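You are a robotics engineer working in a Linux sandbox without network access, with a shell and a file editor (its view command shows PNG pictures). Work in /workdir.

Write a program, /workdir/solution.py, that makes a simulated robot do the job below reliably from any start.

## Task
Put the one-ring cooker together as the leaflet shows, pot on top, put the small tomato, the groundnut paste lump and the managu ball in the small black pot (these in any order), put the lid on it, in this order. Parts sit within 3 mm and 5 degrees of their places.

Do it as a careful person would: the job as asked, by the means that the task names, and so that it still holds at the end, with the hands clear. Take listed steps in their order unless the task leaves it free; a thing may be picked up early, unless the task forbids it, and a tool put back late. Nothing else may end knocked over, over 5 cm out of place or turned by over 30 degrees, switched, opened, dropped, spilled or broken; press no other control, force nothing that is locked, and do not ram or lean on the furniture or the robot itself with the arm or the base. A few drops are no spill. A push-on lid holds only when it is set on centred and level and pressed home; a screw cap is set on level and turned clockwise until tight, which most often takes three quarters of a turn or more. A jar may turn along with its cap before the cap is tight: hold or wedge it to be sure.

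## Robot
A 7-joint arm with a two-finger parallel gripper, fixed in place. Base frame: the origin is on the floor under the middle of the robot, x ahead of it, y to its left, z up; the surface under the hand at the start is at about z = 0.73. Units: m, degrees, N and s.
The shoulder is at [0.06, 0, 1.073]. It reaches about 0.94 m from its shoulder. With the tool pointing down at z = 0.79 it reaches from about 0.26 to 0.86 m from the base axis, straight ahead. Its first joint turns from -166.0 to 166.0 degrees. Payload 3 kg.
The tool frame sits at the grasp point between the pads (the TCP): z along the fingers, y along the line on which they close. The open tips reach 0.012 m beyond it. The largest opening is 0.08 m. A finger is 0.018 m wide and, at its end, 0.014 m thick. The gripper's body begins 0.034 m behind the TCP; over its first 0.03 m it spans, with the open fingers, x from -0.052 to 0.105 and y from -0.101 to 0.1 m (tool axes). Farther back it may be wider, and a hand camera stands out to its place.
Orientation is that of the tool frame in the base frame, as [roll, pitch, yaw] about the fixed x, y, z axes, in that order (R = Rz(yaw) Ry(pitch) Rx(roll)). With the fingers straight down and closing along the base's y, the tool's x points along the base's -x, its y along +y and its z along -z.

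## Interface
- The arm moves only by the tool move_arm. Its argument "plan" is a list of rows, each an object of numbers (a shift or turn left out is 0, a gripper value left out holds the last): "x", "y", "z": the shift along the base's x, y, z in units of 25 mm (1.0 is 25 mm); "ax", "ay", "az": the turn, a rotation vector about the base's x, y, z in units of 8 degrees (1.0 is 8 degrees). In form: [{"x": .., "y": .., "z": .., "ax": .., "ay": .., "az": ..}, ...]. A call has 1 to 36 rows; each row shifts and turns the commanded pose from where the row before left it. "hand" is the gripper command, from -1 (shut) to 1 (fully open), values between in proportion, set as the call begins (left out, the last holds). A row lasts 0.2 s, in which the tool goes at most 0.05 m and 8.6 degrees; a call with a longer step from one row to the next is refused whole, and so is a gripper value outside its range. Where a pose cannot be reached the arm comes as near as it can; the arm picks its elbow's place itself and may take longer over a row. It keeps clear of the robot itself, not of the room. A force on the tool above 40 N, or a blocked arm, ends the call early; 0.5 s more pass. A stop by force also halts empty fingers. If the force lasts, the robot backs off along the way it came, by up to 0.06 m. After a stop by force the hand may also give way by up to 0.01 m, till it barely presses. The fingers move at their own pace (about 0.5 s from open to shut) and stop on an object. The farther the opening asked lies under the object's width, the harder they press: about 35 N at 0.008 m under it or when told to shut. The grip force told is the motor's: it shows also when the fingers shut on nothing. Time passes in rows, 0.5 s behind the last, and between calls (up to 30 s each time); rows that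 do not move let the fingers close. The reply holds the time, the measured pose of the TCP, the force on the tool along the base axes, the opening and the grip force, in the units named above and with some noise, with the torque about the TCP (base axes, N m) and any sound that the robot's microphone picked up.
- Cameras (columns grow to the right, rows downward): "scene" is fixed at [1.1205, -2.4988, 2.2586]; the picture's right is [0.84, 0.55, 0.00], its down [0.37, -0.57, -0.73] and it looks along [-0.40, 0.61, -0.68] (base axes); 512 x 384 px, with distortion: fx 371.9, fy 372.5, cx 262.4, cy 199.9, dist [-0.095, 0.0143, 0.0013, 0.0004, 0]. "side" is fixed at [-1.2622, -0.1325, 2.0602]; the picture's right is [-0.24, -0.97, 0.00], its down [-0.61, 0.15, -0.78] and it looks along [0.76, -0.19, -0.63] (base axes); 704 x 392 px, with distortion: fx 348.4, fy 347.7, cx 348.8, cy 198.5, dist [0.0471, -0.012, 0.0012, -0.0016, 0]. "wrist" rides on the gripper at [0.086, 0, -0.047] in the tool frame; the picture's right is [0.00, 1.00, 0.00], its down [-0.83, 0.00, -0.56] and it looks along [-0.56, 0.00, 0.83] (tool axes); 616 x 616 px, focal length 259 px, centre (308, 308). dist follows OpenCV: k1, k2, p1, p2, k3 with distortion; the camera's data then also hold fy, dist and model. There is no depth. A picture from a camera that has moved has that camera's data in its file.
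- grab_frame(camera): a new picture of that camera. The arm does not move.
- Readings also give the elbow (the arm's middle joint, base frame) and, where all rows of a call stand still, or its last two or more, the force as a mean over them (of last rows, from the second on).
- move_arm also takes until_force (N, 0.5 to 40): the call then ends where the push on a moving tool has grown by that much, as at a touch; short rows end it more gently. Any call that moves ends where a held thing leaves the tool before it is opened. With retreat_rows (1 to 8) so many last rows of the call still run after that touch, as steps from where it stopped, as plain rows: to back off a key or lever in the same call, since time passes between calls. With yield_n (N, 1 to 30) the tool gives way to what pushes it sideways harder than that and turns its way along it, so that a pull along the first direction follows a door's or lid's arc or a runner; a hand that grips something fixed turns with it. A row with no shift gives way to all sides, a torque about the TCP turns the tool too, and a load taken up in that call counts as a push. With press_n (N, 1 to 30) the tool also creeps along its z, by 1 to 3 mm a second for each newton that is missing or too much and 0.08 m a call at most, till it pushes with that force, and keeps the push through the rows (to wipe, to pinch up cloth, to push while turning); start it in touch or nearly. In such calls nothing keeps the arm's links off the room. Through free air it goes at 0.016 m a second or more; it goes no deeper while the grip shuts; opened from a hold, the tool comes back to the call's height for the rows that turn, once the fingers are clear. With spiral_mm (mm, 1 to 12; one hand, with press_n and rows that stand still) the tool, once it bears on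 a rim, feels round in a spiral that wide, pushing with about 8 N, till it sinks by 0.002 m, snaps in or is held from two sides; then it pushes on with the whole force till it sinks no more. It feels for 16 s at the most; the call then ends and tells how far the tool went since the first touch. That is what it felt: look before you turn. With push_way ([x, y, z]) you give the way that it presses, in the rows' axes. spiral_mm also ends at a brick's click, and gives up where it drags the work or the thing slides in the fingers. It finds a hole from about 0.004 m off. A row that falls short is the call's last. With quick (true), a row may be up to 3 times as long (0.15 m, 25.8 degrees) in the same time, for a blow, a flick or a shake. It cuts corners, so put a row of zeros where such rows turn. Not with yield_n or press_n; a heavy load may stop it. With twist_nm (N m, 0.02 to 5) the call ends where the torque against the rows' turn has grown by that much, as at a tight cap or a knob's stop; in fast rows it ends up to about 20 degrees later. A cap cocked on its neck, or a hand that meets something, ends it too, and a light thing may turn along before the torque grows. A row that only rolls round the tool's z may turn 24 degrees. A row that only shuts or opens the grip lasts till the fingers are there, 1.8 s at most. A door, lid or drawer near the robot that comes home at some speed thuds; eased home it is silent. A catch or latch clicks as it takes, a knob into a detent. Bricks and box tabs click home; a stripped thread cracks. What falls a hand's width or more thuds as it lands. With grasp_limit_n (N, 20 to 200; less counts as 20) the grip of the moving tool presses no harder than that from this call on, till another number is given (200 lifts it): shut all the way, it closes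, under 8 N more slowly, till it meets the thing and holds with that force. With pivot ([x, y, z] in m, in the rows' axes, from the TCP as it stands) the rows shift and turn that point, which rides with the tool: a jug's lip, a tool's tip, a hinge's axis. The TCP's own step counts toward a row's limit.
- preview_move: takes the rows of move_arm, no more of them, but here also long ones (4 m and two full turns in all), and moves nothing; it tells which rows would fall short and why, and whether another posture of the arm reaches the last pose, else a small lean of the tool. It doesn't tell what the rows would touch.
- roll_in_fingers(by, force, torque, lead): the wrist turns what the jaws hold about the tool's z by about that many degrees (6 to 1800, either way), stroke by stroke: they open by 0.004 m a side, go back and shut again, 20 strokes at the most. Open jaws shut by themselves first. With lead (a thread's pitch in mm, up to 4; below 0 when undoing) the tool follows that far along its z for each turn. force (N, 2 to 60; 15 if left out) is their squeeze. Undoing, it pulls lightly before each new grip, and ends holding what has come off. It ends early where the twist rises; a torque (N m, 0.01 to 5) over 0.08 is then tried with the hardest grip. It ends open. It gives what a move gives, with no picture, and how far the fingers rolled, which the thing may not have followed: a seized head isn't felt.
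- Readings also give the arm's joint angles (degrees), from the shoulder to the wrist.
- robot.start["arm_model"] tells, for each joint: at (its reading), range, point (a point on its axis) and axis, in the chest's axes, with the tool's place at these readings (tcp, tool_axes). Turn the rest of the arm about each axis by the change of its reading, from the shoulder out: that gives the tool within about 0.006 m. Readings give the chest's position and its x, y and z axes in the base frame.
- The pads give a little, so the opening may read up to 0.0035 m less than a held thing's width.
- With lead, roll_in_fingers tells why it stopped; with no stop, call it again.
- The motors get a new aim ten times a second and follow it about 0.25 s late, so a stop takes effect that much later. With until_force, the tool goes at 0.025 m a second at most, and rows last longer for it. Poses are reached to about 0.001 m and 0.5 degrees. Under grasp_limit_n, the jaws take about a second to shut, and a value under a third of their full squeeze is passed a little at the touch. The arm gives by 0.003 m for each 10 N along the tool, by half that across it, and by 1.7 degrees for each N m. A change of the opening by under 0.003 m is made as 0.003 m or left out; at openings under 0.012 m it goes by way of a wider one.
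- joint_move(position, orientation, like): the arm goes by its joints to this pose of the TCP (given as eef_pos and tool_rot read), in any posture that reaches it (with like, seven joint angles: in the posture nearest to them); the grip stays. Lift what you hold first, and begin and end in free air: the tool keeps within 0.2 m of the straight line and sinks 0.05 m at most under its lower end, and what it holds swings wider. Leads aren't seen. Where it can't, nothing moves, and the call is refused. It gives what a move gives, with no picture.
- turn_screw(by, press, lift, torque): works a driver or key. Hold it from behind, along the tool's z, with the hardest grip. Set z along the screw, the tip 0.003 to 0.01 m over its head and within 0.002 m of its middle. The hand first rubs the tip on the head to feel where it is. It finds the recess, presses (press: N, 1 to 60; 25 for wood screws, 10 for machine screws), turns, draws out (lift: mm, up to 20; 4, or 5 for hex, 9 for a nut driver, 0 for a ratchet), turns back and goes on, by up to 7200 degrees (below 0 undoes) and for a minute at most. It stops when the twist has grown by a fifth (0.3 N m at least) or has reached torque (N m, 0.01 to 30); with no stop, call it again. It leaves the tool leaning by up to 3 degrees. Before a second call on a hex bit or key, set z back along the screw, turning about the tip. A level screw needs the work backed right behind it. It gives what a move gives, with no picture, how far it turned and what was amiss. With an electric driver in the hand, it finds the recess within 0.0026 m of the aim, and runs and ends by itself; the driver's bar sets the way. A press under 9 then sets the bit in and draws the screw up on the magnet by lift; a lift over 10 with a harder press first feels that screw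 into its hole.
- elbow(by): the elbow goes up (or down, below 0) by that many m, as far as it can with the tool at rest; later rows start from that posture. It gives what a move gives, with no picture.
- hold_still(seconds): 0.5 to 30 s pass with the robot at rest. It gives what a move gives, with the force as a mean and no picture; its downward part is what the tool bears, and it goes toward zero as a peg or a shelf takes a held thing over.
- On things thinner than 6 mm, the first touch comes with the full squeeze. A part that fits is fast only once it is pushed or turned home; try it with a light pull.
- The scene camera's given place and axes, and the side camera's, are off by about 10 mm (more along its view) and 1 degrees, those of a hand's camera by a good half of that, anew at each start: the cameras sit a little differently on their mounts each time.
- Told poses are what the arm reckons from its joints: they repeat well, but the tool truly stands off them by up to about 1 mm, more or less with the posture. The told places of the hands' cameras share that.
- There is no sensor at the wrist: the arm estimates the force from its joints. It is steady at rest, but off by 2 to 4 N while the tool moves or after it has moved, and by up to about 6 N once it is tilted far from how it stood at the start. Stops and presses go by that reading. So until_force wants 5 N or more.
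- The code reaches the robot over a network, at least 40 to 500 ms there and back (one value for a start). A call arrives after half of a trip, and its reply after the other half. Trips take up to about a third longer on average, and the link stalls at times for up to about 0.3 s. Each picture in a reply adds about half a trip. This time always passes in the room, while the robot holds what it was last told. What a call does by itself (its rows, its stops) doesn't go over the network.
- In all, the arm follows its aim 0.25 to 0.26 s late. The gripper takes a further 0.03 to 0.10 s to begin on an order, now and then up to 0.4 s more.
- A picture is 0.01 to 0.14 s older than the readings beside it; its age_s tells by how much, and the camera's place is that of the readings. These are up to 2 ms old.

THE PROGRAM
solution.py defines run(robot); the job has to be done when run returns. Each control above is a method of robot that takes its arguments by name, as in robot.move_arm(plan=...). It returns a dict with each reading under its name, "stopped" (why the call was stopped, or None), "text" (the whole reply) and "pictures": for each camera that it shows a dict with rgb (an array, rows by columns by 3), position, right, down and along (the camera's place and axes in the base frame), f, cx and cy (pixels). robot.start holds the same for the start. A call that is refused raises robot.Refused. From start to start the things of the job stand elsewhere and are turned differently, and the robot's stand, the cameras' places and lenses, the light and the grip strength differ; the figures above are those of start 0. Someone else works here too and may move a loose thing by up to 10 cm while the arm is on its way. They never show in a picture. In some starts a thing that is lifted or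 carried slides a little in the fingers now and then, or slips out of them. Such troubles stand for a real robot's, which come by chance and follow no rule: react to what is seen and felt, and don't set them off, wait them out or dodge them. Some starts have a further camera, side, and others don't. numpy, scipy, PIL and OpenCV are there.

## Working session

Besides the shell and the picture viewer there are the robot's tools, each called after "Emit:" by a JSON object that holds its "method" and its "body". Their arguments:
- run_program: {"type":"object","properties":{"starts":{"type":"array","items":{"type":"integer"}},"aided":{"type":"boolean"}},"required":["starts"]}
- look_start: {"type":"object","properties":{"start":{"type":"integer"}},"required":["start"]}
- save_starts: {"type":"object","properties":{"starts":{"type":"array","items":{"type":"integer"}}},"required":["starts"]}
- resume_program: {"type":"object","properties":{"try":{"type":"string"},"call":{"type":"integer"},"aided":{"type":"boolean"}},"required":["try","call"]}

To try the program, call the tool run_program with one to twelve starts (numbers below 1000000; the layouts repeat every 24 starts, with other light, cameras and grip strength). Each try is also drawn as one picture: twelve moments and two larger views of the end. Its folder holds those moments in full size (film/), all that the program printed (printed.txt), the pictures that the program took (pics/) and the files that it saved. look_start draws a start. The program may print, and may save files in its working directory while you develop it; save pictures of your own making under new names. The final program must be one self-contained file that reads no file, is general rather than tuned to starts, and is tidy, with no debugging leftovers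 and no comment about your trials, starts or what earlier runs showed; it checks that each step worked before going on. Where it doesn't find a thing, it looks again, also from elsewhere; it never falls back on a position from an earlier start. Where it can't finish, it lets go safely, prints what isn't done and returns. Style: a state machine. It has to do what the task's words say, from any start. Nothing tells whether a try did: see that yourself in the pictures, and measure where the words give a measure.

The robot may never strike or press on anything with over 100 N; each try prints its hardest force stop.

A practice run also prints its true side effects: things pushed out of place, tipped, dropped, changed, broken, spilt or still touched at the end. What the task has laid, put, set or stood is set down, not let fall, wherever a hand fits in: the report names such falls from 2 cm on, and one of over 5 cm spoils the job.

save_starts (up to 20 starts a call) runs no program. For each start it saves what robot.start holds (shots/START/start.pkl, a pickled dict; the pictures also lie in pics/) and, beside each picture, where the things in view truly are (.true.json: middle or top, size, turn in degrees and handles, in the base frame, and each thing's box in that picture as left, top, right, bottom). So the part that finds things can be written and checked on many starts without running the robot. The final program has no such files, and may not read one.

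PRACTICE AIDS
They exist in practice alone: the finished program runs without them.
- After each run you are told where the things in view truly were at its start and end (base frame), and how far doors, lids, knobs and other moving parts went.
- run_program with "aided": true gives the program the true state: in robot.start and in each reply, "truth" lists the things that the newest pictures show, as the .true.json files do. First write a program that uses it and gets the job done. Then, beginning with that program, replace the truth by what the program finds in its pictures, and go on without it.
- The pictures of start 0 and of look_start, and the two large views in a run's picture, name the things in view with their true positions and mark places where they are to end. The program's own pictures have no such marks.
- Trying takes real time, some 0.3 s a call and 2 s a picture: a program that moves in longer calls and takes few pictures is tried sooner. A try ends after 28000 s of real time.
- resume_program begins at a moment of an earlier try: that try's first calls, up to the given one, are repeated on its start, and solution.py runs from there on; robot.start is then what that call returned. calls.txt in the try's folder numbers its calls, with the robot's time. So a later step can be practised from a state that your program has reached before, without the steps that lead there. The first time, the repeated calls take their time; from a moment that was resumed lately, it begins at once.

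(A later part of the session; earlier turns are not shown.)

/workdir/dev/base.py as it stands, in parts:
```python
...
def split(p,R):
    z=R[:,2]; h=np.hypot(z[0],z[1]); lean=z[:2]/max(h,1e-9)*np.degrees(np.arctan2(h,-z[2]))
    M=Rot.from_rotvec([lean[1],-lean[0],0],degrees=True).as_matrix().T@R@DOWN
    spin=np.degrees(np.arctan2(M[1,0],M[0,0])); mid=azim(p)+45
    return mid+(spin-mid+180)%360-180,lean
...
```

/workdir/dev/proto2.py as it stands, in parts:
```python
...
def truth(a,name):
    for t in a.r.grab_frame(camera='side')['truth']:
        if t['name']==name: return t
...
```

```bash
cd /workdir && cat dev/vm.py dev/ortho.py dev/sift_cal.py dev/proto2.py; ls runs runs/010_start48 runs/010_start48/*; cat runs/010_start48/truth.json | head -c 3000
```

```text
import sys,pickle,cv2,numpy as np,glob
def load(run,n): return pickle.load(open(glob.glob(f'/workdir/runs/{int(run):03d}_*')[0]+f'/v{int(n):03d}.pkl','rb'))
def tile(ims,out,cols):
    while len(ims)%cols: ims.append(np.zeros_like(ims[0]))
    cv2.imwrite(out,np.vstack([np.hstack(ims[i:i+cols]) for i in range(0,len(ims),cols)]))
if __name__=='__main__':
    run,cols,scale=sys.argv[1],int(sys.argv[2]),float(sys.argv[3]); ims=[]
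    for n in sys.argv[4:]:
        d=load(run,n); im=cv2.resize(d['rgb'][:,:,::-1],None,fx=scale,fy=scale,interpolation=cv2.INTER_AREA if scale<1 else cv2.INTER_CUBIC)
        cv2.putText(im,f"{n} {d['tag']}",(4,14),0,0.5,(0,255,255),1); ims.append(im)
    tile(ims,'/workdir/v/a.png',cols)
import sys; sys.path.insert(0,'/workdir/dev')
from sift_cal import *
def proj(d,x,P):
    c,R=cam(d,x); q=(P-c)@R; return q[...,:2]/q[...,2:]*d['f']+307.5
def ortho(d,x,c,U,V,half,n=600):
    g=(np.arange(n)-n/2+0.5)/n*2*half
    P=np.array(c)+g[None,:,None]*np.array(U)+g[:,None,None]*np.array(V)
    uv=proj(d,x,P).astype(np.float32); im=cv2.remap(d['rgb'][:,:,::-1],uv[...,0],uv[...,1],cv2.INTER_CUBIC)
    im=(255*(im/255.)**0.7).astype(np.uint8)
    for t in np.arange(-20,21)*0.01:
        k=int(round(t/half*n/2+n/2-0.5))
        if 0<=k<n:
            L=14 if round(t*100)%5==0 else 6
            cv2.line(im,(k,n//2-L),(k,n//2+L),(0,255,255),1); cv2.line(im,(n//2-L,k),(n//2+L,k),(0,255,255),1)
    return im
if __name__=='__main__':
    x=np.load('/workdir/dev/x5.npy')
    X,Y,Z=np.eye(3)
    ims=[ortho(load(5,12),x,[0.75,-0.02,0.786],-Y,-X,0.125),ortho(load(5,12),x,[0.75,-0.02,0.80],-Y,-X,0.04),ortho(load(5,14),x,[0.784,0.22,0.751],-Y,-X,0.04),
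     ortho(load(5,19),x,[0.61,0.265,0.776],-Y,-X,0.1),ortho(load(5,17),x,[0.61,0.265,0.73],Y,-Z,0.1),ortho(load(5,22),x,[0.589,-0.257,0.80],-Y,-X,0.125)]
    tile(ims,'/workdir/v/a.png',3)
import sys; sys.path.insert(0,'/workdir/dev')
from vm import *
from scipy.spatial.transform import Rotation as Rot
from scipy.optimize import least_squares
def cam(d,x):
    R=np.array([d['right'],d['down'],d['along']]).T
    u,_,v=np.linalg.svd(R); R=u@v
    return np.array(d['position'])+R@x[:3],R@Rot.from_rotvec(x[3:6]).as_matrix()
def calib(D,verbose=True):
    s=cv2.SIFT_create(contrastThreshold=0.02); F=[]
    m=np.full((616,616),255,np.uint8); m[555:]=0; m[385:,:205]=0; m[385:,395:]=0
    for d in D:
        k,e=s.detectAndCompute(cv2.cvtColor(d['rgb'],cv2.COLOR_RGB2GRAY),m); F.append((np.array([p.pt for p in k]),e))
    M=[]
    def ray(d,uv,x,off=0.25):
        c,R=cam(d,x); r=np.c_[(uv-308+0.5-off)/d['f'],np.ones(len(uv))]@R.T; return c,r/np.linalg.norm(r,axis=1)[:,None]
    def res(x,M):
        o=[]
        for i,j,a,b in M:
            c1,r1=ray(D[i],a,x);c2,r2=ray(D[j],b,x); n=np.cross(r1,r2); n/=np.linalg.norm(n,axis=1)[:,None]
            o.append(n@(c2-c1)*1000)
        return np.concatenate(o)
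    for i in range(len(D)):
        for j in range(i):
            mm=[a for a,b in cv2.BFMatcher().knnMatch(F[i][1],F[j][1],k=2) if a.distance<0.65*b.distance]
            if len(mm)<8: continue
            a=F[i][0][[q.queryIdx for q in mm]];b=F[j][0][[q.trainIdx for q in mm]]
            k=abs(res(np.zeros(6),[(i,j,a,b)]))<20
            if k.sum()>6: M.append((i,j,a[k],b[k]))
    x=np.zeros(6)
    for fs in (3,1,0.5):
        r=least_squares(res,x,args=(M,),loss='cauchy',f_scale=fs,x_scale=0.01); x=r.x
    if verbose: print(len(r.fun),'med',np.median(abs(r.fun)),np.round(x[:3]*1000,2),np.round(np.degrees(x[3:]),3))
    return x
if __name__=='__main__':
    D=[load(5,i) for i in range(1,27)]
    x=calib(D); np.save('/workdir/dev/x5.npy',x); calib(D[::2]); calib(D[1::2]); calib(D[3:13])
import sys
def reach(p,lean):
    t=np.radians(lean); r=np.hypot(p[0]-SH[0],p[1])
    return np.hypot(r-0.207*np.sin(t)-0.088*np.cos(t),p[2]+0.207*np.cos(t)-0.088*np.sin(t)-SH[2])
def truth(a,name):
    for t in a.r.grab_frame(camera='side')['truth']:
        if t['name']==name: return t
def pick(a,p,R,w,tag,close=True):
    p=np.array(p); a.go([*a.p[:2],max(a.p[2],0.93)]); 
    hi=p+[0,0,0.17]
    a.go(hi,R,hand=w/0.04-1); a.go(p+[0,0,0.04],R); a.pic(tag+' pre'); a.go(p+[0,0,0.01],R); a.fine(p,R); a.pic(tag+' at')
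    assert not a.last['stopped']
    if close: a.hand(0)
def lift(a,tag,z=0.93):
    a.go(a.p+[0,0,0.02],step=0.005); a.pic(tag+' lifted'); a.go([*a.p[:2],z],step=0.02); print(a.r.hold_still(seconds=1)['force'])
def place(a,p,R,tag,w,above=0.02):
    p=np.array(p)
    a.go([*p[:2],a.p[2]],R); assert a.last['opening']>0.002; a.go(p+[0,0,above+0.01],R);a.fine(p+[0,0,above],R); a.pic(tag+' hover')
    a.go(p+[0,0,-0.012],R,step=0.001,until_force=5,tag='TOUCH'); a.pic(tag+' down'); a.hand(w); a.go(a.p+[0,0,0.05]); 
    for t in a.pic(tag+' after')['truth']:
        if tag in t['name']: print('TRUTH',t)
def run(robot):
    try: job(robot)
    except AssertionError: print('ABORT')
def where(a,name):
    for c in ('wrist','side','scene'):
        try:
            for t in a.r.grab_frame(camera=c)['truth']:
                if name in t['name']: return t
        except Exception as e: pass
def job(robot):
    sys.stdout=open('log.txt','w',buffering=1)
    a=Arm(robot)
    a.go([0.57,-0.037,0.9],orient(80)); a.go([0.57,-0.037,0.82]); c=where(a,'paste')['centre']
    for rep,extra in enumerate((0,0,0.002,0)):
        p=np.array([*c[:2],0.759]); a.go(p+[0,0,0.02],orient(80),hand=0.7); a.fine(p,orient(80))
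        for w in np.arange(0.051,0.02,-0.001):
            a.hand(w+0.005); L=a.hand(w)
            if L['finger_force']>0.8: break
        if extra: a.hand(w+0.005); a.hand(w-extra)
        a.pic('paste gripped'); a.go(p+[0,0,0.015],step=0.005,tag='LIFT')
        for i in range(3):
            r=robot.hold_still(seconds=4); print('   then',r['opening'],r['finger_force'],r['stopped'])
        a.pic('paste lifted'); print(where(a,'paste'))
        a.go(p,step=0.005,tag='DOWN'); a.hand(0.068); c=where(a,'paste')['centre']
    a.go([0.55,-0.037,0.9]); a.go([0.55,-0.2,0.92],orient(0)); a.go([0.55,-0.2,0.85],orient(0))
    for d in (0.008,0.018,0.029):
        t=where(a,'small black pot'); print(t)
        p=np.array([*(np.array(t['centre'][:2])+0.077*unit(t['yaw']-90)),0.73+0.078-d]); R=orient(t['yaw']+180)
        a.go([*p[:2],0.85],R,hand=-0.25); a.go(p+[0,0,0.01]); a.fine(p,R); assert not a.last['stopped']; a.hand(0); a.go(p+[0,0,0.03],step=0.005); a.pic('held'); print(where(a,'black')); robot.hold_still(seconds=10); a.pic('held')
        print(where(a,'black'))
        a.go(p+[0,0,0.02]); a.go(p,step=0.001); a.hand(0.03); a.go(p+[0,0,0.06])
runs/010_start48/calls.txt
runs/010_start48/film.png
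runs/010_start48/log.txt
runs/010_start48/printed.txt
runs/010_start48/solution.py
runs/010_start48/truth.json
runs/010_start48/v001.pkl
runs/010_start48/v002.pkl
runs/010_start48/v003.pkl
runs/010_start48/v004.pkl
runs/010_start48/v005.pkl
runs/010_start48/v006.pkl
runs/010_start48/v007.pkl
runs/010_start48/v008.pkl
runs/010_start48/v009.pkl
runs/010_start48/v010.pkl
runs/010_start48/v011.pkl
runs/010_start48/v012.pkl
runs/010_start48/v013.pkl
runs/010_start48/v014.pkl

runs:
003_start2
004_start2
005_start2
006_start2
007_start26
008_start26
009_start50
010_start48
010_start49
010_start51
010_start53
010_start57
010_start58
010_start61
010_start62
010_start65
010_start66
010_start67
010_start71

runs/010_start48:
calls.txt
film
film.png
log.txt
pics
printed.txt
solution.py
truth.json
v001.pkl
v002.pkl
v003.pkl
v004.pkl
v005.pkl
v006.pkl
v007.pkl
v008.pkl
v009.pkl
v010.pkl
v011.pkl
v012.pkl
v013.pkl
v014.pkl

runs/010_start48/film:
00_0s.png
01_9s.png
02_18s.png
03_18s.png
04_23s.png
05_29s.png
06_38s.png
07_46s.png
08_54s.png
09_54s.png
10_59s.png
11_60s.png

runs/010_start48/pics:
000_scene.json
000_scene.png
000_side.json
000_side.png
000_wrist.json
000_wrist.png
003_wrist.json
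003_wrist.png
006_wrist.json
006_wrist.png
008_wrist.json
008_wrist.png
011_wrist.json
011_wrist.png
013_wrist.json
013_wrist.png
016_wrist.json
016_wrist.png
019_wrist.json
019_wrist.png
021_wrist.json
021_wrist.png
024_wrist.json
024_wrist.png
026_wrist.json
026_wrist.png
029_wrist.json
029_wrist.png
031_wrist.json
031_wrist.png
034_wrist.json
034_wrist.png
036_wrist.json
036_wrist.png
{"burner crown": {"name": "burner crown", "centre": [0.475, 0.778, 0.74], "size": [0.058, 0.058, 0.021], "yaw": -135.0, "tilt": 0, "foot_top_z": [0.73, 0.751]}, "little burner cap": {"name": "little burner cap", "centre": [0.526, 0.655, 0.737], "size": [0.056, 0.056, 0.015], "yaw": 170.0, "tilt": 0, "foot_top_z": [0.73, 0.745]}, "square pan support": {"name": "square pan support", "centre": [0.329, 0.622, 0.753], "size": [0.17, 0.17, 0.046], "yaw": -47.0, "tilt": 0, "foot_top_z": [0.73, 0.776]}, "small black pot": {"name": "small black pot", "centre": [0.599, 0.197, 0.769], "size": [0.221, 0.158, 0.078], "yaw": -44.0, "tilt": 0, "foot_top_z": [0.73, 0.808]}, "small tomato": {"name": "small tomato", "centre": [0.39, 0.244, 0.757], "size": [0.049, 0.049, 0.037], "yaw": -159.0, "tilt": 0, "foot_top_z": [0.738, 0.775]}, "pot": {"name": "pot", "top": [0.599, 0.197, 0.734], "size": [0.106, 0.106], "yaw": -44.0}, "groundnut paste lump": {"name": "groundnut paste lump", "centre": [0.389, 0.404, 0.755], "size": [0.05, 0.047, 0.034], "yaw": 91.0, "tilt": 0, "foot_top_z": [0.738, 0.772]}, "managu ball": {"name": "managu ball", "centre": [0.39, 0.323, 0.758], "size": [0.054, 0.052, 0.04], "yaw": 91.0, "tilt": 0, "foot_top_z": [0.738, 0.778]}, "steel pot lid": {"name": "steel pot lid", "centre": [0.768, 0.343, 0.75], "size": [0.162, 0.162, 0.041], "yaw": 123.0, "tilt": 0, "foot_top_z": [0.73, 0.771]},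 "prep board": {"name": "prep board", "centre": [0.389, 0.324, 0.734], "size": [0.225, 0.07, 0.008], "yaw": 91.0, "tilt": 0, "foot_top_z": [0.73, 0.738]}, "crank grip": {"name": "crank grip", "centre": [0.258, 0.739, 0.758], "size": [0.029, 0.029, 0.056], "yaw": -45.0, "tilt": 0, "foot_top_z": [0.73, 0.786]}, "upper burr": {"name": "upper burr", "centre": [0.177, 0.693, 0.74], "size": [0.056, 0.056, 0.021], "yaw": -45.0, "tilt": 0, "foot_top_z": [0.73, 0.751]}, "spacer collar": {"name": "spacer collar", "centre": [0.212, 0.785, 0.745], "size": [0.022, 0.022, 0.03], "yaw": -45.0, "tilt": 0, "foot_top_z": [0.73, 0.76]}, "lower burr": {"name": "lower burr", "centre": [0.113, 0.757, 0.737], "size": [0.056, 0.056, 0.015], "yaw": -45.0, "tilt": 0, "foot_top_z": [0.73, 0.745]}, "spindle cap": {"name": "spindle cap", "centre": [0.317, 0.786, 0.74], "size": [0.022, 0.022, 0.02], "yaw": -45.0, "tilt": 0, "foot_top_z": [0.73, 0.75]}, "feed worm": {"name": "feed worm", "centre": [0.168, 0.829, 0.747], "size": [0.025, 0.025, 0.034], "yaw": -45.0, "tilt": 0, "foot_top_z": [0.73, 0.764]}, "mill spindle": {"name": "mill spindle", "centre": [0.336, 0.909, 0.829], "size": [0.01, 0.01, 0.187], "yaw": -45.0, "tilt": 0, "foot_top_z": [0.736, 0.923]}, "mill thumb nut": {"name": "mill thumb nut", "centre": [0.223, 0.88, 0.739], "size": [0.03, 0.03, 0.019], "yaw": -45.0, "tilt": 0, "foot_top_z": [0.73, 0.749]}, "spindle holder": {"name": "spindle holder", "centre": [0.336, 0.909, 0.752], "size": [0.08, 0.07, 0.045], "yaw": -45.0, "tilt": 0, "foot_top_z": [0.73, 0.775]}, "one-ring cooker
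```

```bash
cd /workdir && cat > dev/vm.py <<'EOF'
import sys,pickle,cv2,numpy as np,glob
def folder(run):
    run=str(run)
    if ':' in run:
        a,b=run.split(':'); return f'/workdir/runs/{int(a):03d}_start{b}'
    return glob.glob(f'/workdir/runs/{int(run):03d}_*')[0]
def load(run,n): return pickle.load(open(folder(run)+f'/v{int(n):03d}.pkl','rb'))
def load_all(run): return [pickle.load(open(f,'rb')) for f in sorted(glob.glob(folder(run)+'/v???.pkl'))]
def tile(ims,out,cols):
    ims=list(ims)
    while len(ims)%cols: ims.append(np.zeros_like(ims[0]))
    cv2.imwrite(out,np.vstack([np.hstack(ims[i:i+cols]) for i in range(0,len(ims),cols)]))
if __name__=='__main__':
    run,cols,scale=sys.argv[1],int(sys.argv[2]),float(sys.argv[3]); ims=[]
    for n in sys.argv[4:]:
        d=load(run,n); im=cv2.resize(d['rgb'][:,:,::-1],None,fx=scale,fy=scale,interpolation=cv2.INTER_AREA if scale<1 else cv2.INTER_CUBIC)
        cv2.putText(im,f"{n} {d['tag']}",(4,14),0,0.5,(0,255,255),1); ims.append(im)
    tile(ims,'/workdir/v/a.png',cols)
EOF
python3 dev/vm.py 10:48 4 0.75 1 2 3 4 5 6 7 8 9 10 11 12 13 14; python3 -c "
import json
T=json.load(open('runs/010_start48/truth.json'))
for k,v in T.items(): print(k,v.get('centre'),v['size'],v['yaw'],v.get('foot_top_z'))
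"; cat start0/pics/000_wrist.json
```

```text
burner crown [0.475, 0.778, 0.74] [0.058, 0.058, 0.021] -135.0 [0.73, 0.751]
little burner cap [0.526, 0.655, 0.737] [0.056, 0.056, 0.015] 170.0 [0.73, 0.745]
square pan support [0.329, 0.622, 0.753] [0.17, 0.17, 0.046] -47.0 [0.73, 0.776]
small black pot [0.599, 0.197, 0.769] [0.221, 0.158, 0.078] -44.0 [0.73, 0.808]
small tomato [0.39, 0.244, 0.757] [0.049, 0.049, 0.037] -159.0 [0.738, 0.775]
pot None [0.106, 0.106] -44.0 None
groundnut paste lump [0.389, 0.404, 0.755] [0.05, 0.047, 0.034] 91.0 [0.738, 0.772]
managu ball [0.39, 0.323, 0.758] [0.054, 0.052, 0.04] 91.0 [0.738, 0.778]
steel pot lid [0.768, 0.343, 0.75] [0.162, 0.162, 0.041] 123.0 [0.73, 0.771]
prep board [0.389, 0.324, 0.734] [0.225, 0.07, 0.008] 91.0 [0.73, 0.738]
crank grip [0.258, 0.739, 0.758] [0.029, 0.029, 0.056] -45.0 [0.73, 0.786]
upper burr [0.177, 0.693, 0.74] [0.056, 0.056, 0.021] -45.0 [0.73, 0.751]
spacer collar [0.212, 0.785, 0.745] [0.022, 0.022, 0.03] -45.0 [0.73, 0.76]
lower burr [0.113, 0.757, 0.737] [0.056, 0.056, 0.015] -45.0 [0.73, 0.745]
spindle cap [0.317, 0.786, 0.74] [0.022, 0.022, 0.02] -45.0 [0.73, 0.75]
feed worm [0.168, 0.829, 0.747] [0.025, 0.025, 0.034] -45.0 [0.73, 0.764]
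mill spindle [0.336, 0.909, 0.829] [0.01, 0.01, 0.187] -45.0 [0.736, 0.923]
mill thumb nut [0.223, 0.88, 0.739] [0.03, 0.03, 0.019] -45.0 [0.73, 0.749]
spindle holder [0.336, 0.909, 0.752] [0.08, 0.07, 0.045] -45.0 [0.73, 0.775]
one-ring cooker [0.614, 0.515, 0.769] [0.21, 0.24, 0.079] -45.0 [0.73, 0.809]
leaflet [0.8, 0.68, 0.863] [0.42, 0.193, 0.265] -45.0 [0.73, 0.995]
sugar pot [1.071, 0.166, 0.759] [0.056, 0.056, 0.058] -45.0 [0.73, 0.788]
sugar pot lid [0.979, 0.074, 0.745] [0.058, 0.058, 0.031] -45.0 [0.73, 0.761]
{"position": [0.3128, 0.3925, 1.0853], "right": [-0.0011, 1.0, 0.0005], "down": [0.8269, 0.0006, 0.5623], "along": [0.5623, 0.001, -0.8269], "f": 259.4, "cx": 308.0, "cy": 308.0, "age_s": 0.033}
```

View /workdir/v/a.png

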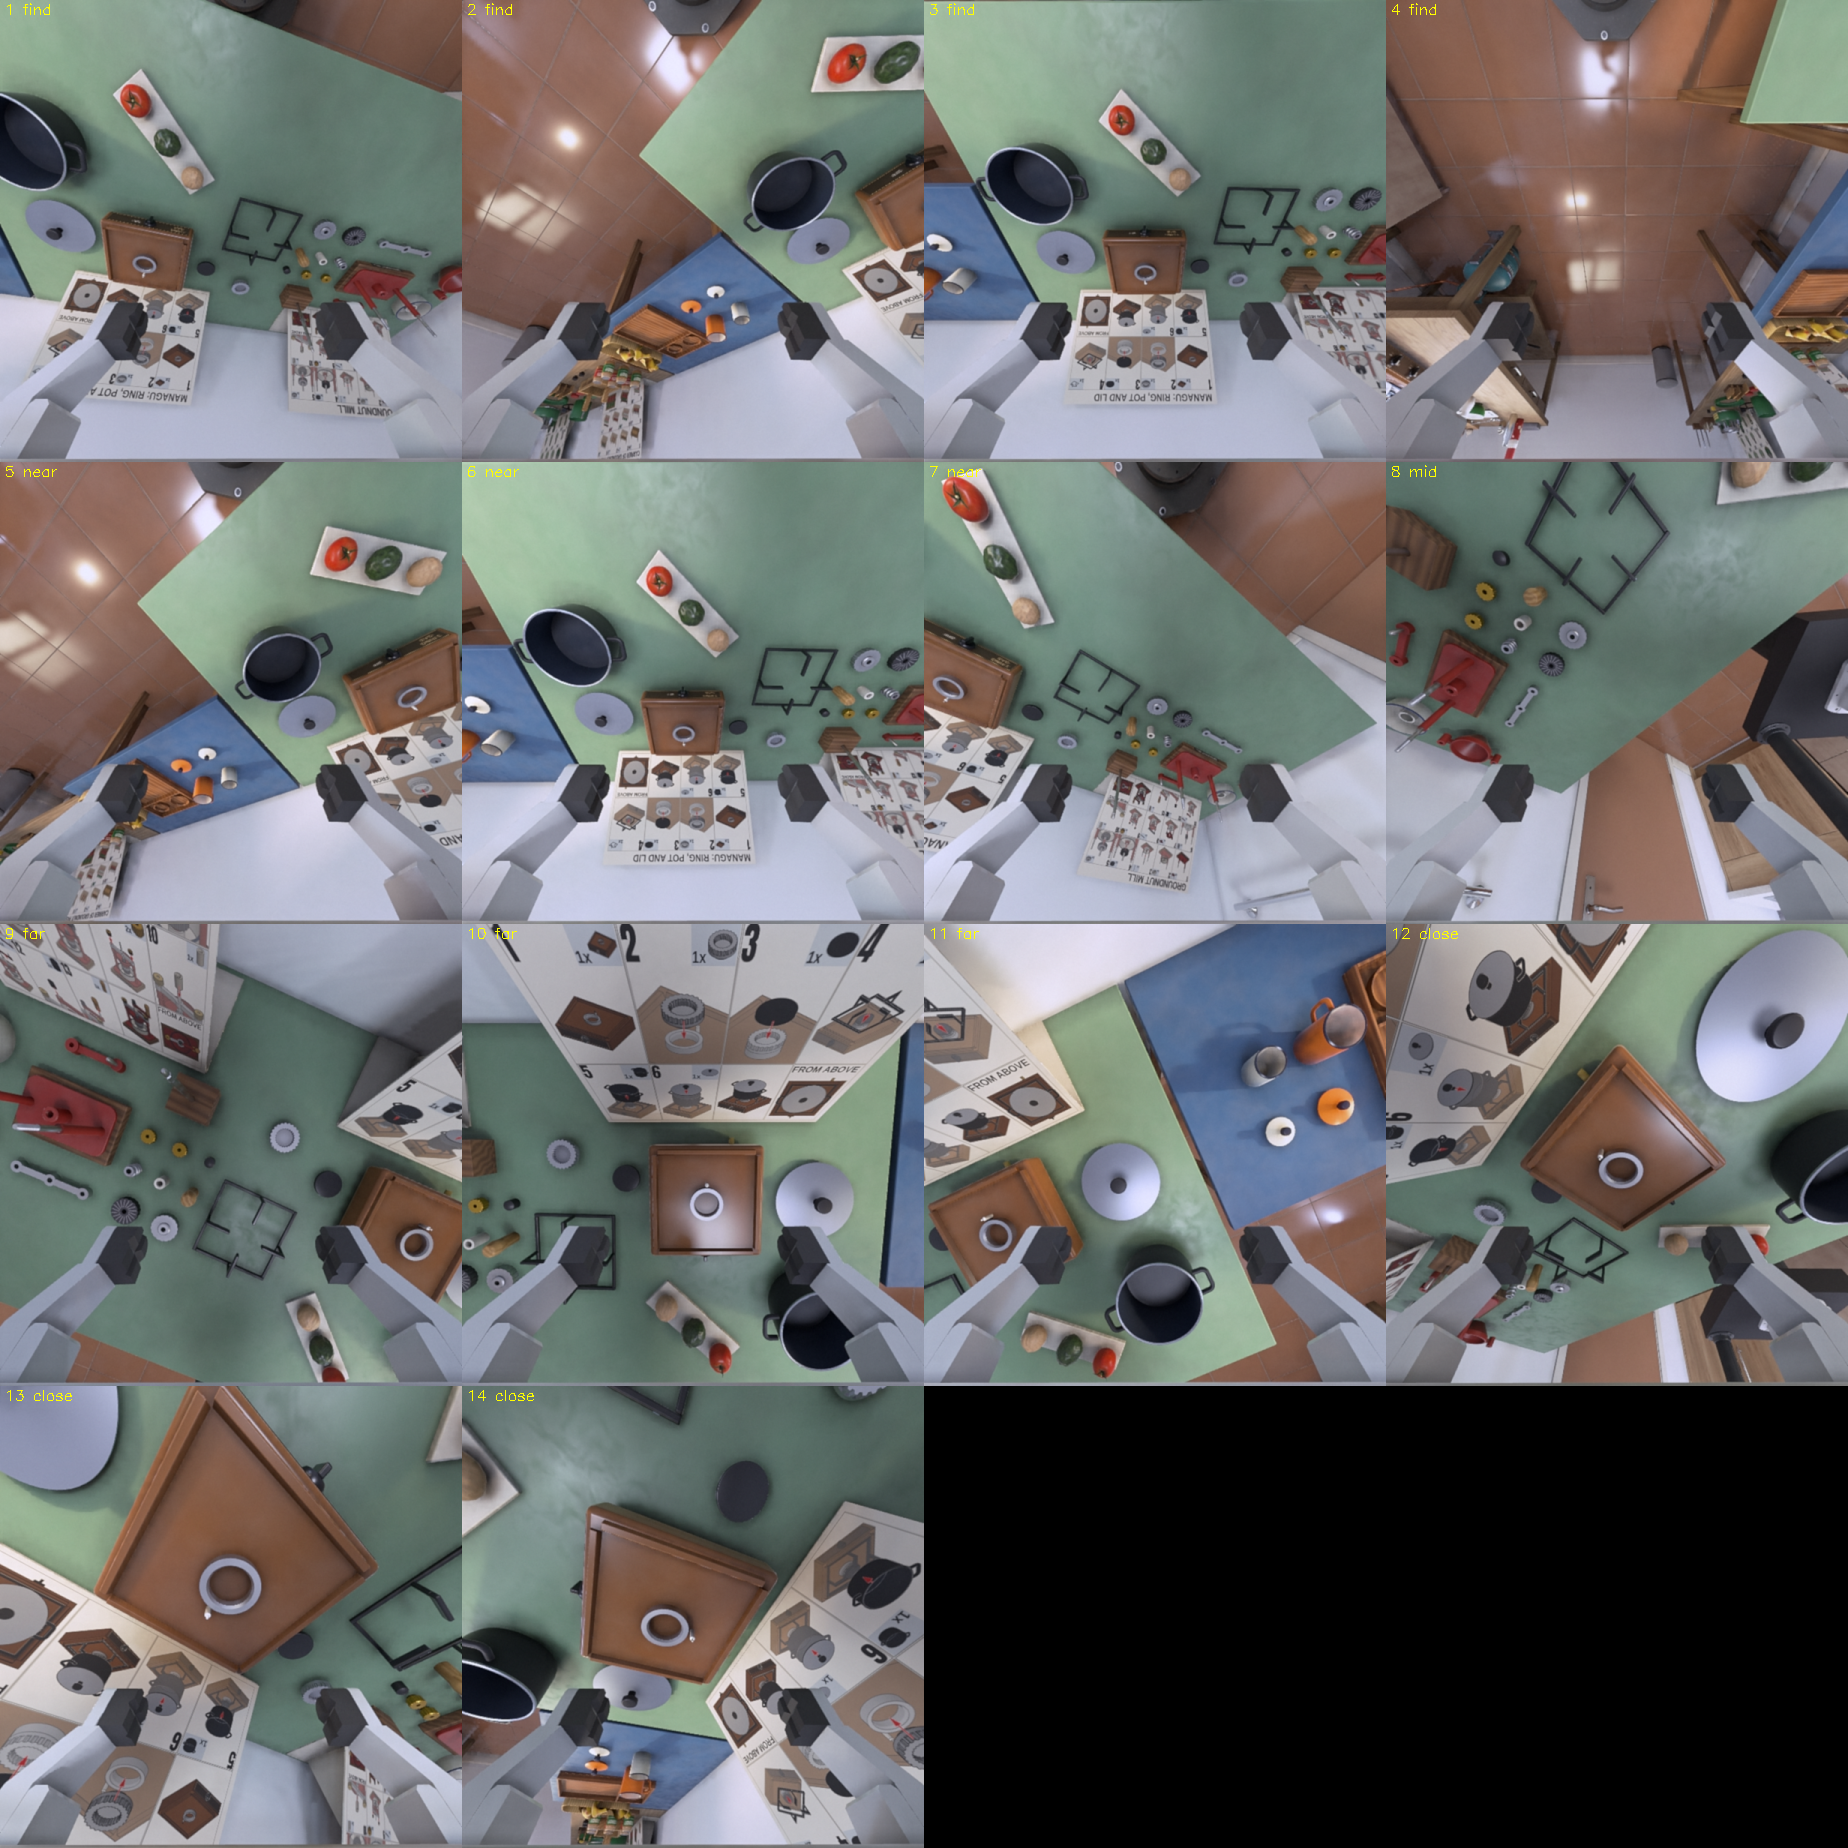

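```bash
cd /workdir && cat > dev/layouts.py <<'EOF'
import json,glob,numpy as np,cv2,sys
sys.path.insert(0,'/workdir/dev')
from vm import tile
def truths(s):
    T={}
    for f in glob.glob(f'/workdir/shots/{s}/pics/*.true.json')+glob.glob(f'/workdir/shots/{s}/*.true.json'):
        J=json.load(open(f))
        J=J if isinstance(J,list) else J.get('things',J)
        for t in J: T[t['name']]=t
    return T
if __name__=='__main__':
  ims=[]
  for s in range(24):
    T=truths(s); T.update(truths(s+24))
    c=T.get('one-ring cooker')
    if not c: print(s,'no cooker',list(T)); continue
    h=np.radians(c['yaw']+90); R=np.array([[np.cos(h),np.sin(h)],[-np.sin(h),np.cos(h)]])
    im=np.full((330,460,3),255,np.uint8)
    def px(p): q=R@(np.array(p[:2])-c['centre'][:2]); return (230-q[1]*330,110-q[0]*330)
    for n,t in T.items():
        if 'centre' not in t: continue
        a=np.radians(t['yaw']); U=np.array([[np.cos(a),-np.sin(a)],[np.sin(a),np.cos(a)]])
        P=[px(np.array(t['centre'][:2])+U@(np.array(t['size'][:2])/2*k)) for k in ((1,1),(1,-1),(-1,-1),(-1,1))]
        col={'burner crown':(255,0,0),'little burner cap':(0,0,255),'square pan support':(0,150,0),'small black pot':(0,0,0),'steel pot lid':(255,150,0)}.get(n,(160,160,160))
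        if t['foot_top_z'][1]>0.83: col=(200,0,200)
        cv2.polylines(im,[np.int32(P)],True,col,1)
    cv2.circle(im,np.int32(px([0.06,0])),4,(0,0,0),-1)
    cv2.putText(im,f"{s} h{c['yaw']+90:.0f}",(4,14),0,0.5,(0,0,0),1); cv2.rectangle(im,(0,0),(459,329),(0,0,0))
    ims.append(im)
  tile(ims,'/workdir/v/a.png',4)
EOF
python3 dev/layouts.py
```

```text
1 no cooker ['burner crown', 'little burner cap', 'square pan support', 'small black pot', 'small tomato', 'pot', 'groundnut paste lump', 'managu ball', 'steel pot lid', 'prep board']
3 no cooker ['burner crown', 'little burner cap', 'square pan support', 'small black pot', 'small tomato', 'pot', 'groundnut paste lump', 'managu ball', 'steel pot lid', 'upper burr', 'crank grip', 'lower burr', 'spacer collar', 'prep board', 'spindle cap', 'feed worm']
5 no cooker ['burner crown', 'little burner cap', 'square pan support', 'small black pot', 'small tomato', 'groundnut paste lump', 'managu ball', 'steel pot lid', 'upper burr', 'lower burr', 'crank grip', 'spacer collar', 'pot']
8 no cooker ['burner crown', 'little burner cap', 'square pan support', 'small black pot', 'small tomato', 'pot', 'groundnut paste lump', 'managu ball', 'steel pot lid', 'prep board', 'upper burr', 'crank grip']
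9 no cooker ['burner crown', 'little burner cap', 'square pan support', 'small black pot', 'small tomato', 'pot', 'groundnut paste lump', 'managu ball', 'steel pot lid', 'prep board', 'upper burr', 'crank grip', 'lower burr']
10 no cooker ['burner crown', 'little burner cap', 'square pan support', 'small black pot', 'small tomato', 'groundnut paste lump', 'managu ball', 'steel pot lid', 'upper burr', 'crank grip', 'lower burr', 'spacer collar', 'pot', 'prep board']
11 no cooker ['burner crown', 'little burner cap', 'square pan support', 'small black pot', 'small tomato', 'pot', 'groundnut paste lump', 'managu ball', 'steel pot lid', 'prep board', 'upper burr', 'lower burr', 'crank grip', 'spacer collar', 'feed worm']
13 no cooker ['burner crown', 'little burner cap', 'square pan support', 'small black pot', 'small tomato', 'pot', 'groundnut paste lump', 'managu ball', 'steel pot lid', 'prep board']
16 no cooker ['burner crown', 'little burner cap', 'square pan support', 'small black pot', 'small tomato', 'groundnut paste lump', 'managu ball', 'steel pot lid', 'prep board', 'upper burr', 'crank grip']
17 no cooker ['burner crown', 'little burner cap', 'square pan support', 'small black pot', 'small tomato', 'groundnut paste lump', 'managu ball', 'steel pot lid']
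18 no cooker ['burner crown', 'little burner cap', 'square pan support', 'small black pot', 'small tomato', 'groundnut paste lump', 'managu ball', 'steel pot lid', 'prep board', 'upper burr', 'crank grip', 'lower burr', 'spacer collar']
19 no cooker ['burner crown', 'little burner cap', 'square pan support', 'small black pot', 'small tomato', 'groundnut paste lump', 'managu ball', 'steel pot lid', 'upper burr', 'crank grip', 'lower burr', 'spacer collar', 'spindle cap', 'prep board', 'feed worm', 'mill thumb nut']
21 no cooker ['burner crown', 'little burner cap', 'square pan support', 'small black pot', 'small tomato', 'pot', 'groundnut paste lump', 'managu ball', 'steel pot lid', 'prep board']
```

View /workdir/v/a.png

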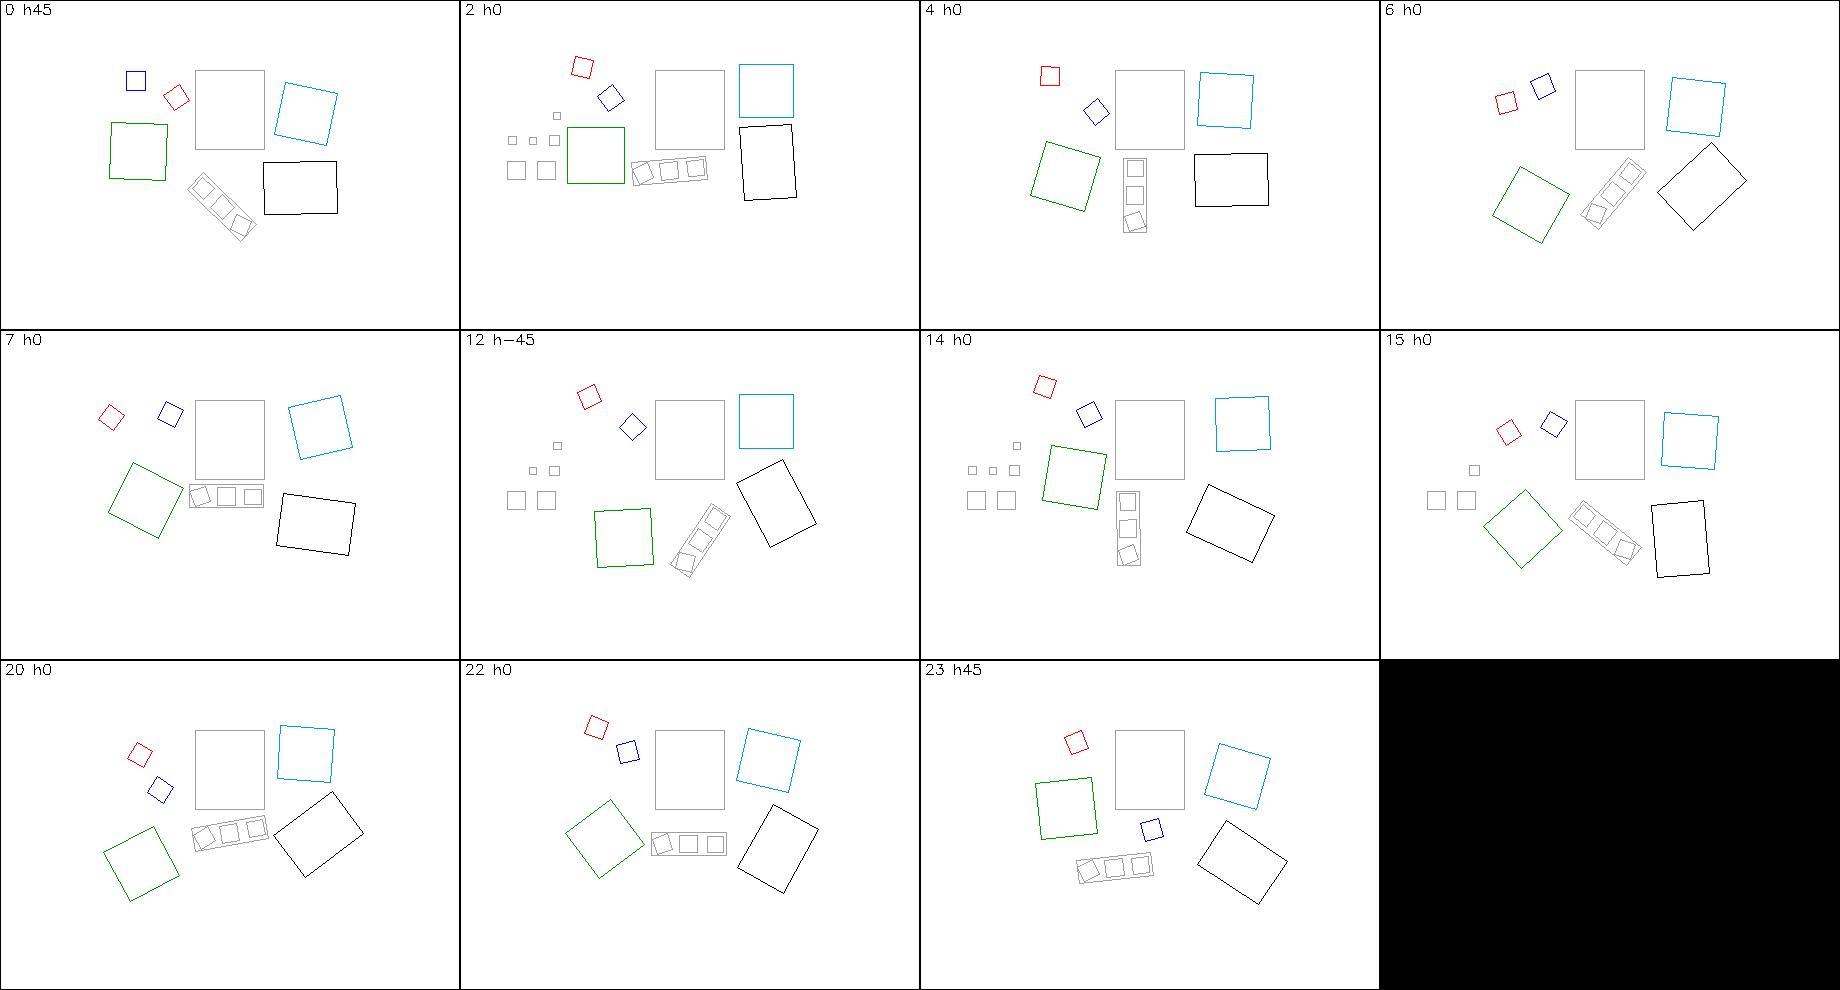

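```bash
cd /workdir && python3 - <<'EOF'
import pickle,numpy as np,sys
sys.path.insert(0,'dev')
from layouts import truths
for s in range(24):
    d=pickle.load(open(f'shots/{s}/start.pkl','rb')); T=truths(s); p=d['eef_pos']
    l=T['steel pot lid']['centre']; c=T['burner crown']['centre']; k=T.get('one-ring cooker')
    az=lambda q:round(np.degrees(np.arctan2(q[1],q[0]-0.06)))
    print(s,p,d['tool_rot'],az(p),'lid',az(l),'crown',az(c),'cooker',k and az(k['centre']),list(d['pictures']))
EOF
grep -h "^hand\|then\|LIFT" runs/007_start26/log.txt runs/008_start26/log.txt runs/009_start50/log.txt | cut -c1-60 | awk '{print $1,$2,$3,$4}' | sed -e 's/\(0\.0[0-9][0-9][0-9]\)[0-9]*/\1/' | paste -sd'|' | cut -c1-5000
```

```text
0 [0.3986, 0.3932, 1.0386] [-180.0, 0.0, 180.0] 49 lid 26 crown 62 cooker 43 ['scene', 'wrist', 'side']
1 [0.0407, -0.4248, 1.0122] [-180.0, 0.0, -180.0] -93 lid -63 crown -32 cooker None ['scene', 'wrist', 'side']
2 [0.4755, 0.0961, 1.0147] [-180.0, 0.0, 180.0] 13 lid -19 crown 17 cooker -2 ['scene', 'wrist', 'side']
3 [0.4365, 0.2329, 1.0178] [180.0, 0.0, -180.0] 32 lid -22 crown 18 cooker None ['scene', 'wrist', 'side']
4 [0.3915, 0.1197, 1.0082] [180.0, 0.0, -180.0] 20 lid -16 crown 16 cooker 2 ['scene', 'wrist', 'side']
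5 [0.3998, 0.3219, 1.0159] [-180.0, 0.0, 180.0] 43 lid -21 crown 14 cooker None ['scene', 'wrist', 'side']
6 [0.3904, -0.0087, 1.0405] [-179.9, 0.0, -179.8] -2 lid -15 crown 20 cooker None ['scene', 'wrist', 'side']
7 [0.3906, 0.0767, 1.0847] [180.0, 0.0, 180.0] 13 lid -22 crown 12 cooker None ['scene', 'wrist', 'side']
8 [0.4457, 0.1167, 1.0112] [-180.0, 0.0, 179.9] 17 lid 26 crown 67 cooker None ['scene', 'wrist', 'side']
9 [0.4198, -0.274, 1.0638] [-180.0, 0.0, 180.0] -37 lid -19 crown 18 cooker None ['scene', 'wrist', 'side']
10 [0.4815, -0.038, 1.0407] [-180.0, 0.0, -179.9] -5 lid -68 crown -35 cooker None ['scene', 'wrist', 'side']
11 [0.4388, 0.0709, 1.095] [180.0, 0.0, -180.0] 11 lid -26 crown 7 cooker None ['scene', 'wrist', 'side']
12 [0.4879, -0.2161, 1.0371] [-180.0, -0.1, -179.9] -27 lid -66 crown -36 cooker -50 ['scene', 'wrist', 'side']
13 [0.4982, -0.1403, 1.0773] [180.0, 0.0, 180.0] -18 lid -7 crown 25 cooker None ['scene', 'wrist', 'side']
14 [0.4791, 0.1984, 1.0937] [-180.0, 0.0, -180.0] 25 lid -29 crown 5 cooker None ['scene', 'wrist', 'side']
15 [0.4151, 0.2684, 1.0802] [180.0, 0.0, -180.0] 37 lid -21 crown 12 cooker None ['scene', 'wrist', 'side']
16 [0.473, -0.0019, 1.0518] [180.0, 0.0, 179.8] 0 lid -27 crown 4 cooker None ['scene', 'wrist', 'side']
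17 [0.3171, 0.3672, 1.0911] [-180.0, 0.0, -180.0] 55 lid -16 crown 30 cooker None ['scene', 'wrist', 'side']
18 [0.2303, 0.3617, 1.009] [-179.9, 0.0, -179.9] 65 lid 21 crown 47 cooker None ['scene', 'wrist', 'side']
19 [0.1973, 0.5213, 1.0117] [180.0, 0.0, -179.9] 75 lid 26 crown 56 cooker None ['scene', 'wrist', 'side']
20 [0.44, 0.2038, 1.0634] [179.9, -0.1, 179.5] 28 lid -11 crown 25 cooker 7 ['scene', 'wrist', 'side']
21 [0.3928, -0.3144, 1.0921] [179.9, 0.0, -180.0] -43 lid -28 crown 9 cooker None ['scene', 'wrist', 'side']
22 [0.4651, -0.0709, 1.0004] [180.0, 0.0, -180.0] -10 lid -20 crown 13 cooker -2 ['scene', 'wrist', 'side']
23 [0.399, 0.2761, 1.0086] [180.0, 0.0, -179.9] 39 lid 23 crown 42 cooker 43 ['scene', 'wrist', 'side']
hand 0 0.057 26.8|hand 0.08 0.0799 0.1|hand 0 0.0544 26.7|hand 0.08 0.0799 0.0|hand 0 0.0059 26.9|hand 0.03 0.03 0.1|hand 0 0.0056 27.6|hand 0.03 0.0296 0.0|hand 0.061 0.0607 0.0|hand 0.056 0.0559 0.1|hand 0.06 0.0596 0.0|hand 0.055 0.0548 0.0|hand 0.059 0.0588 0.1|hand 0.054 0.0536 0.0|hand 0.0579 0.0577 0.1|hand 0.053 0.0525 0.1|hand 0.0569 0.0566 0.1|hand 0.052 0.0518 0.1|hand 0.0559 0.0559 0.1|hand 0.051 0.0507 0.0|hand 0.0549 0.0548 0.0|hand 0.0499 0.0496 0.0|hand 0.0539 0.0536 0.0|hand 0.0489 0.0488 0.0|hand 0.0529 0.0525 0.1|hand 0.0479 0.0477 0.0|hand 0.0519 0.0518 0.1|hand 0.0469 0.047 0.6|hand 0.0509 0.0511 0.1|hand 0.0459 0.0466 1.5|hand 0.0499 0.0503 0.0|hand 0.0449 0.0455 2.5|hand 0.0489 0.0485 0.1|hand 0.0439 0.0451 4.2|hand 0.0531 0.0533 0.1|hand 0.061 0.0611 0.0|hand 0.056 0.0562 0.0|hand 0.06 0.0603 0.0|hand 0.055 0.0551 0.2|hand 0.059 0.0592 0.1|hand 0.054 0.054 0.1|hand 0.0579 0.0581 0.0|hand 0.053 0.0533 0.1|hand 0.0569 0.0573 0.1|hand 0.052 0.0522 0.0|hand 0.0559 0.0562 0.2|hand 0.051 0.05 3.9|hand 0.058 0.0581 0.1|hand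 0.06 0.0599 0.0|hand 0.054 0.054 0.0|then 0.054 0.1 |hand 0.059 0.0588 0.0|hand 0.053 0.0529 0.0|then 0.0529 0.1 |hand 0.0579 0.0581 0.1|hand 0.052 0.0522 0.0|then 0.0522 0.0 |hand 0.0569 0.057 0.1|hand 0.051 0.0511 0.0|then 0.0511 0.1 |hand 0.0559 0.0559 0.1|hand 0.0499 0.05 0.1|then 0.05 0.1 |hand 0.0549 0.0551 0.1|hand 0.0489 0.0488 0.1|then 0.0488 0.1 |hand 0.0539 0.054 0.1|hand 0.0479 0.0481 0.0|then 0.0481 0.0 |hand 0.0529 0.0533 0.1|hand 0.0469 0.0459 3.0|then 0.0459 3.3 |hand 0.0519 0.0518 0.0|hand 0.0459 0.0466 1.6|then 0.0466 2.1 |hand 0.0509 0.0507 0.0|hand 0.0449 0.0459 3.6|then 0.0459 3.2 |hand 0.0499 0.05 0.1|hand 0.0439 0.0455 4.0|then 0.0455 4.3 |hand 0.0489 0.0496 0.0|hand 0.0429 0.0448 6.8|then 0.0448 6.3 |hand 0.0479 0.0477 0.4|hand 0.0419 0.044 8.6|then 0.044 9.2 |hand 0.0469 0.0474 0.4|hand 0.0409 0.0437 9.3|then 0.0437 9.5 |hand 0.0459 0.0462 1.7|hand 0.0399 0.0429 11.5|then 0.0429 11.5 |hand 0.0449 0.0455 2.8|hand 0.0389 0.0418 12.7|then 0.0418 13.1 |hand 0.0439 0.0448 2.3|hand 0.0379 0.0414 11.9|then 0.0414 12.4 |hand 0.0429 0.0429 4.5|hand 0.0369 0.0407 15.8|then 0.0407 15.6 |hand 0.0419 0.0433 3.7|hand 0.0359 0.04 13.8|then 0.04 13.9 |hand 0.0409 0.0422 3.5|hand 0.0349 0.0389 16.2|then 0.0389 16.2 |hand 0.0399 0.0411 3.7|hand 0.0339 0.0381 16.4|then 0.0381 16.2 |hand 0.0389 0.04 5.7|hand 0.0329 0.0374 16.9|then 0.0374 16.4 |hand 0.0379 0.0392 5.3|hand 0.0319 0.0366 16.5|then 0.0366 16.7 |hand 0.0369 0.0385 4.8|hand 0.0309 0.0363 17.2|then 0.0363 16.6 |hand 0.0359 0.0344 22.5|hand 0.0299 0.0348 17.2|then 0.0348 17.6 |hand 0.0349 0.0366 4.6|hand 0.0289 0.034 22.6|then 0.0344 16.6 |hand 0.0339 0.0359 6.9|hand 0.0279 0.0337 17.4|then 0.0337 17.7 |hand 0.0329 0.0352 6.4|hand 0.0269 0.0326 24.2|then 0.0322 24.1 |hand 0.0319 0.0322 23.9|hand 0.0259 0.0322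 24.6|then 0.0322 23.8 |hand 0.0309 0.0337 9.4|hand 0.0249 0.0326 22.6|then 0.0326 23.6 |hand 0.0299 0.0333 13.2|hand 0.0239 0.0322 24.6|then 0.0322 24.6 |hand 0.0289 0.0329 15.6|hand 0.0229 0.0322 25.4|then 0.0322 24.8 |hand 0.07 0.0699 0.0|hand 0.06 0.0599 0.1|hand 0.054 0.054 0.1|then 0.054 0.1 |hand 0.059 0.0592 0.1|hand 0.053 0.0533 0.0|then 0.0533 0.0 |hand 0.0579 0.0581 0.0|hand 0.052 0.0522 0.0|then 0.0522 0.0 |hand 0.0569 0.057 0.0|hand 0.051 0.0511 0.1|then 0.0511 0.1 |hand 0.0559 0.0562 0.1|hand 0.0499 0.0488 3.5|then 0.0488 3.8 |hand 0.0549 0.0551 0.1|hand 0.0489 0.0496 2.1|then 0.0496 2.4 |hand 0.0539 0.0536 0.1|hand 0.0479 0.0488 3.5|then 0.0488 3.2 |hand 0.0529 0.0529 0.2|hand 0.0469 0.0485 6.0|then 0.0485 5.6 |hand 0.0519 0.0522 0.1|hand 0.0459 0.0481 6.4|then 0.0481 7.0 |hand 0.0509 0.0511 0.0|hand 0.0449 0.0474 8.9|then 0.0474 8.9 |hand 0.0499 0.05 1.4|hand 0.0439 0.047 13.4|then 0.047 12.3 |hand 0.07 0.0699 0.1|hand 0.06 0.0599 0.0|hand 0.054 0.054 0.0|then 0.054 0.1 |hand 0.059 0.0588 0.1|hand 0.053 0.0529 0.2|then 0.0529 0.1 |hand 0.0579 0.0577 0.1|hand 0.052 0.0518 0.0|then 0.0518 0.1 |hand 0.0569 0.057 0.1|hand 0.051 0.0511 0.1|then 0.0511 0.0 |hand 0.0559 0.0559 0.1|hand 0.0499 0.05 0.0|then 0.05 0.1 |hand 0.0549 0.0548 0.2|hand 0.0489 0.0488 0.0|then 0.0488 0.0 |hand 0.0539 0.054 0.0|hand 0.0479 0.0477 0.1|then 0.0477 0.0 |hand 0.0529 0.0529 0.1|hand 0.0469 0.047 0.0|then 0.047 0.0 |hand 0.0519 0.0518 0.0|hand 0.0459 0.0459 0.2|then 0.0459 0.3 |hand 0.0509 0.0511 0.1|hand 0.0449 0.0451 0.4|then 0.0451 0.3 |hand 0.0499 0.0503 0.2|hand 0.0439 0.0433 1.5|then 0.0429 1.5 |hand 0.0489 0.0492 0.0|hand 0.0429 0.0429 0.0|then 0.0437 1.7 |hand 0.0479 0.0474 0.1|hand 0.0419 0.0422 1.4|then 0.0422 1.8 |hand 0.0469 0.0474 0.0|hand 0.0409 0.0414 2.2|then 0.0414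 3.1 |hand 0.0459 0.0459 0.4|hand 0.0399 0.0392 4.2|then 0.0392 4.5 |hand 0.0449 0.0448 0.3|hand 0.0389 0.0392 0.6|then 0.0392 0.1 |hand 0.0439 0.0444 0.1|hand 0.0379 0.0385 2.6|then 0.0385 3.0 |hand 0.0429 0.0429 0.1|hand 0.0369 0.0377 4.1|then 0.0377 4.6 |hand 0.0419 0.0422 1.4|hand 0.0359 0.0363 0.1|then 0.037 3.3 |hand 0.0409 0.04
```

```bash
cd /workdir && python3 - <<'EOF'
import sys
sys.path.insert(0,'dev')
from vm import *
for r in (7,9):
    print([(i+1,d['tag'],d['reading']['opening']) for i,d in enumerate(load_all(r))])
EOF
python3 dev/vm.py 7 5 0.6 $(seq 1 25)
```

```text
[(1, 'crown pre', 0.0799), (2, 'crown at', 0.0799), (3, 'crown lifted', 0.057), (4, 'crown hover', 0.057), (5, 'crown down', 0.057), (6, 'crown after', 0.0799), (7, 'cap pre', 0.0799), (8, 'cap at', 0.0799), (9, 'cap lifted', 0.0544), (10, 'cap hover', 0.0544), (11, 'cap down', 0.0544), (12, 'cap after', 0.0799), (13, 'support pre', 0.0303), (14, 'support at', 0.0303), (15, 'support lifted', 0.0059), (16, 'support hover', 0.0059), (17, 'support down', 0.0059), (18, 'support after', 0.03), (19, 'pot pre', 0.03), (20, 'pot at', 0.03), (21, 'pot lifted', 0.0048), (22, 'pot hover', 0.0048), (23, 'pot down', 0.0048), (24, 'pot after', 0.0296), (25, 'tomato pre', 0.0696), (26, 'tomato at', 0.0696), (27, 'tomato lifted', 0.0451), (28, 'tomato high', 0.0451), (29, 'tomato hover', 0.0451), (30, 'tomato down', 0.0451), (31, 'tomato after', 0.0533), (32, 'managu pre', 0.0703), (33, 'managu at', 0.0703), (34, 'managu lifted', 0.05), (35, 'managu high', 0.05), (36, 'managu hover', 0.05), (37, 'managu down', 0.05), (38, 'managu after', 0.0581), (39, 'paste pre', 0.0699), (40, 'paste at', 0.0699)]
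[(1, 'paste gripped', 0.0433), (2, 'paste lifted', 0.0433), (3, 'paste gripped', 0.0428), (4, 'paste lifted', 0.0426), (5, 'paste gripped', 0.041), (6, 'paste lifted', 0.041), (7, 'paste gripped', 0.0435), (8, 'paste lifted', 0.0435), (9, 'held', 0.004), (10, 'held', 0.004), (11, 'held', 0.0046), (12, 'held', 0.0046), (13, 'held', 0.0046), (14, 'held', 0.0046)]
```

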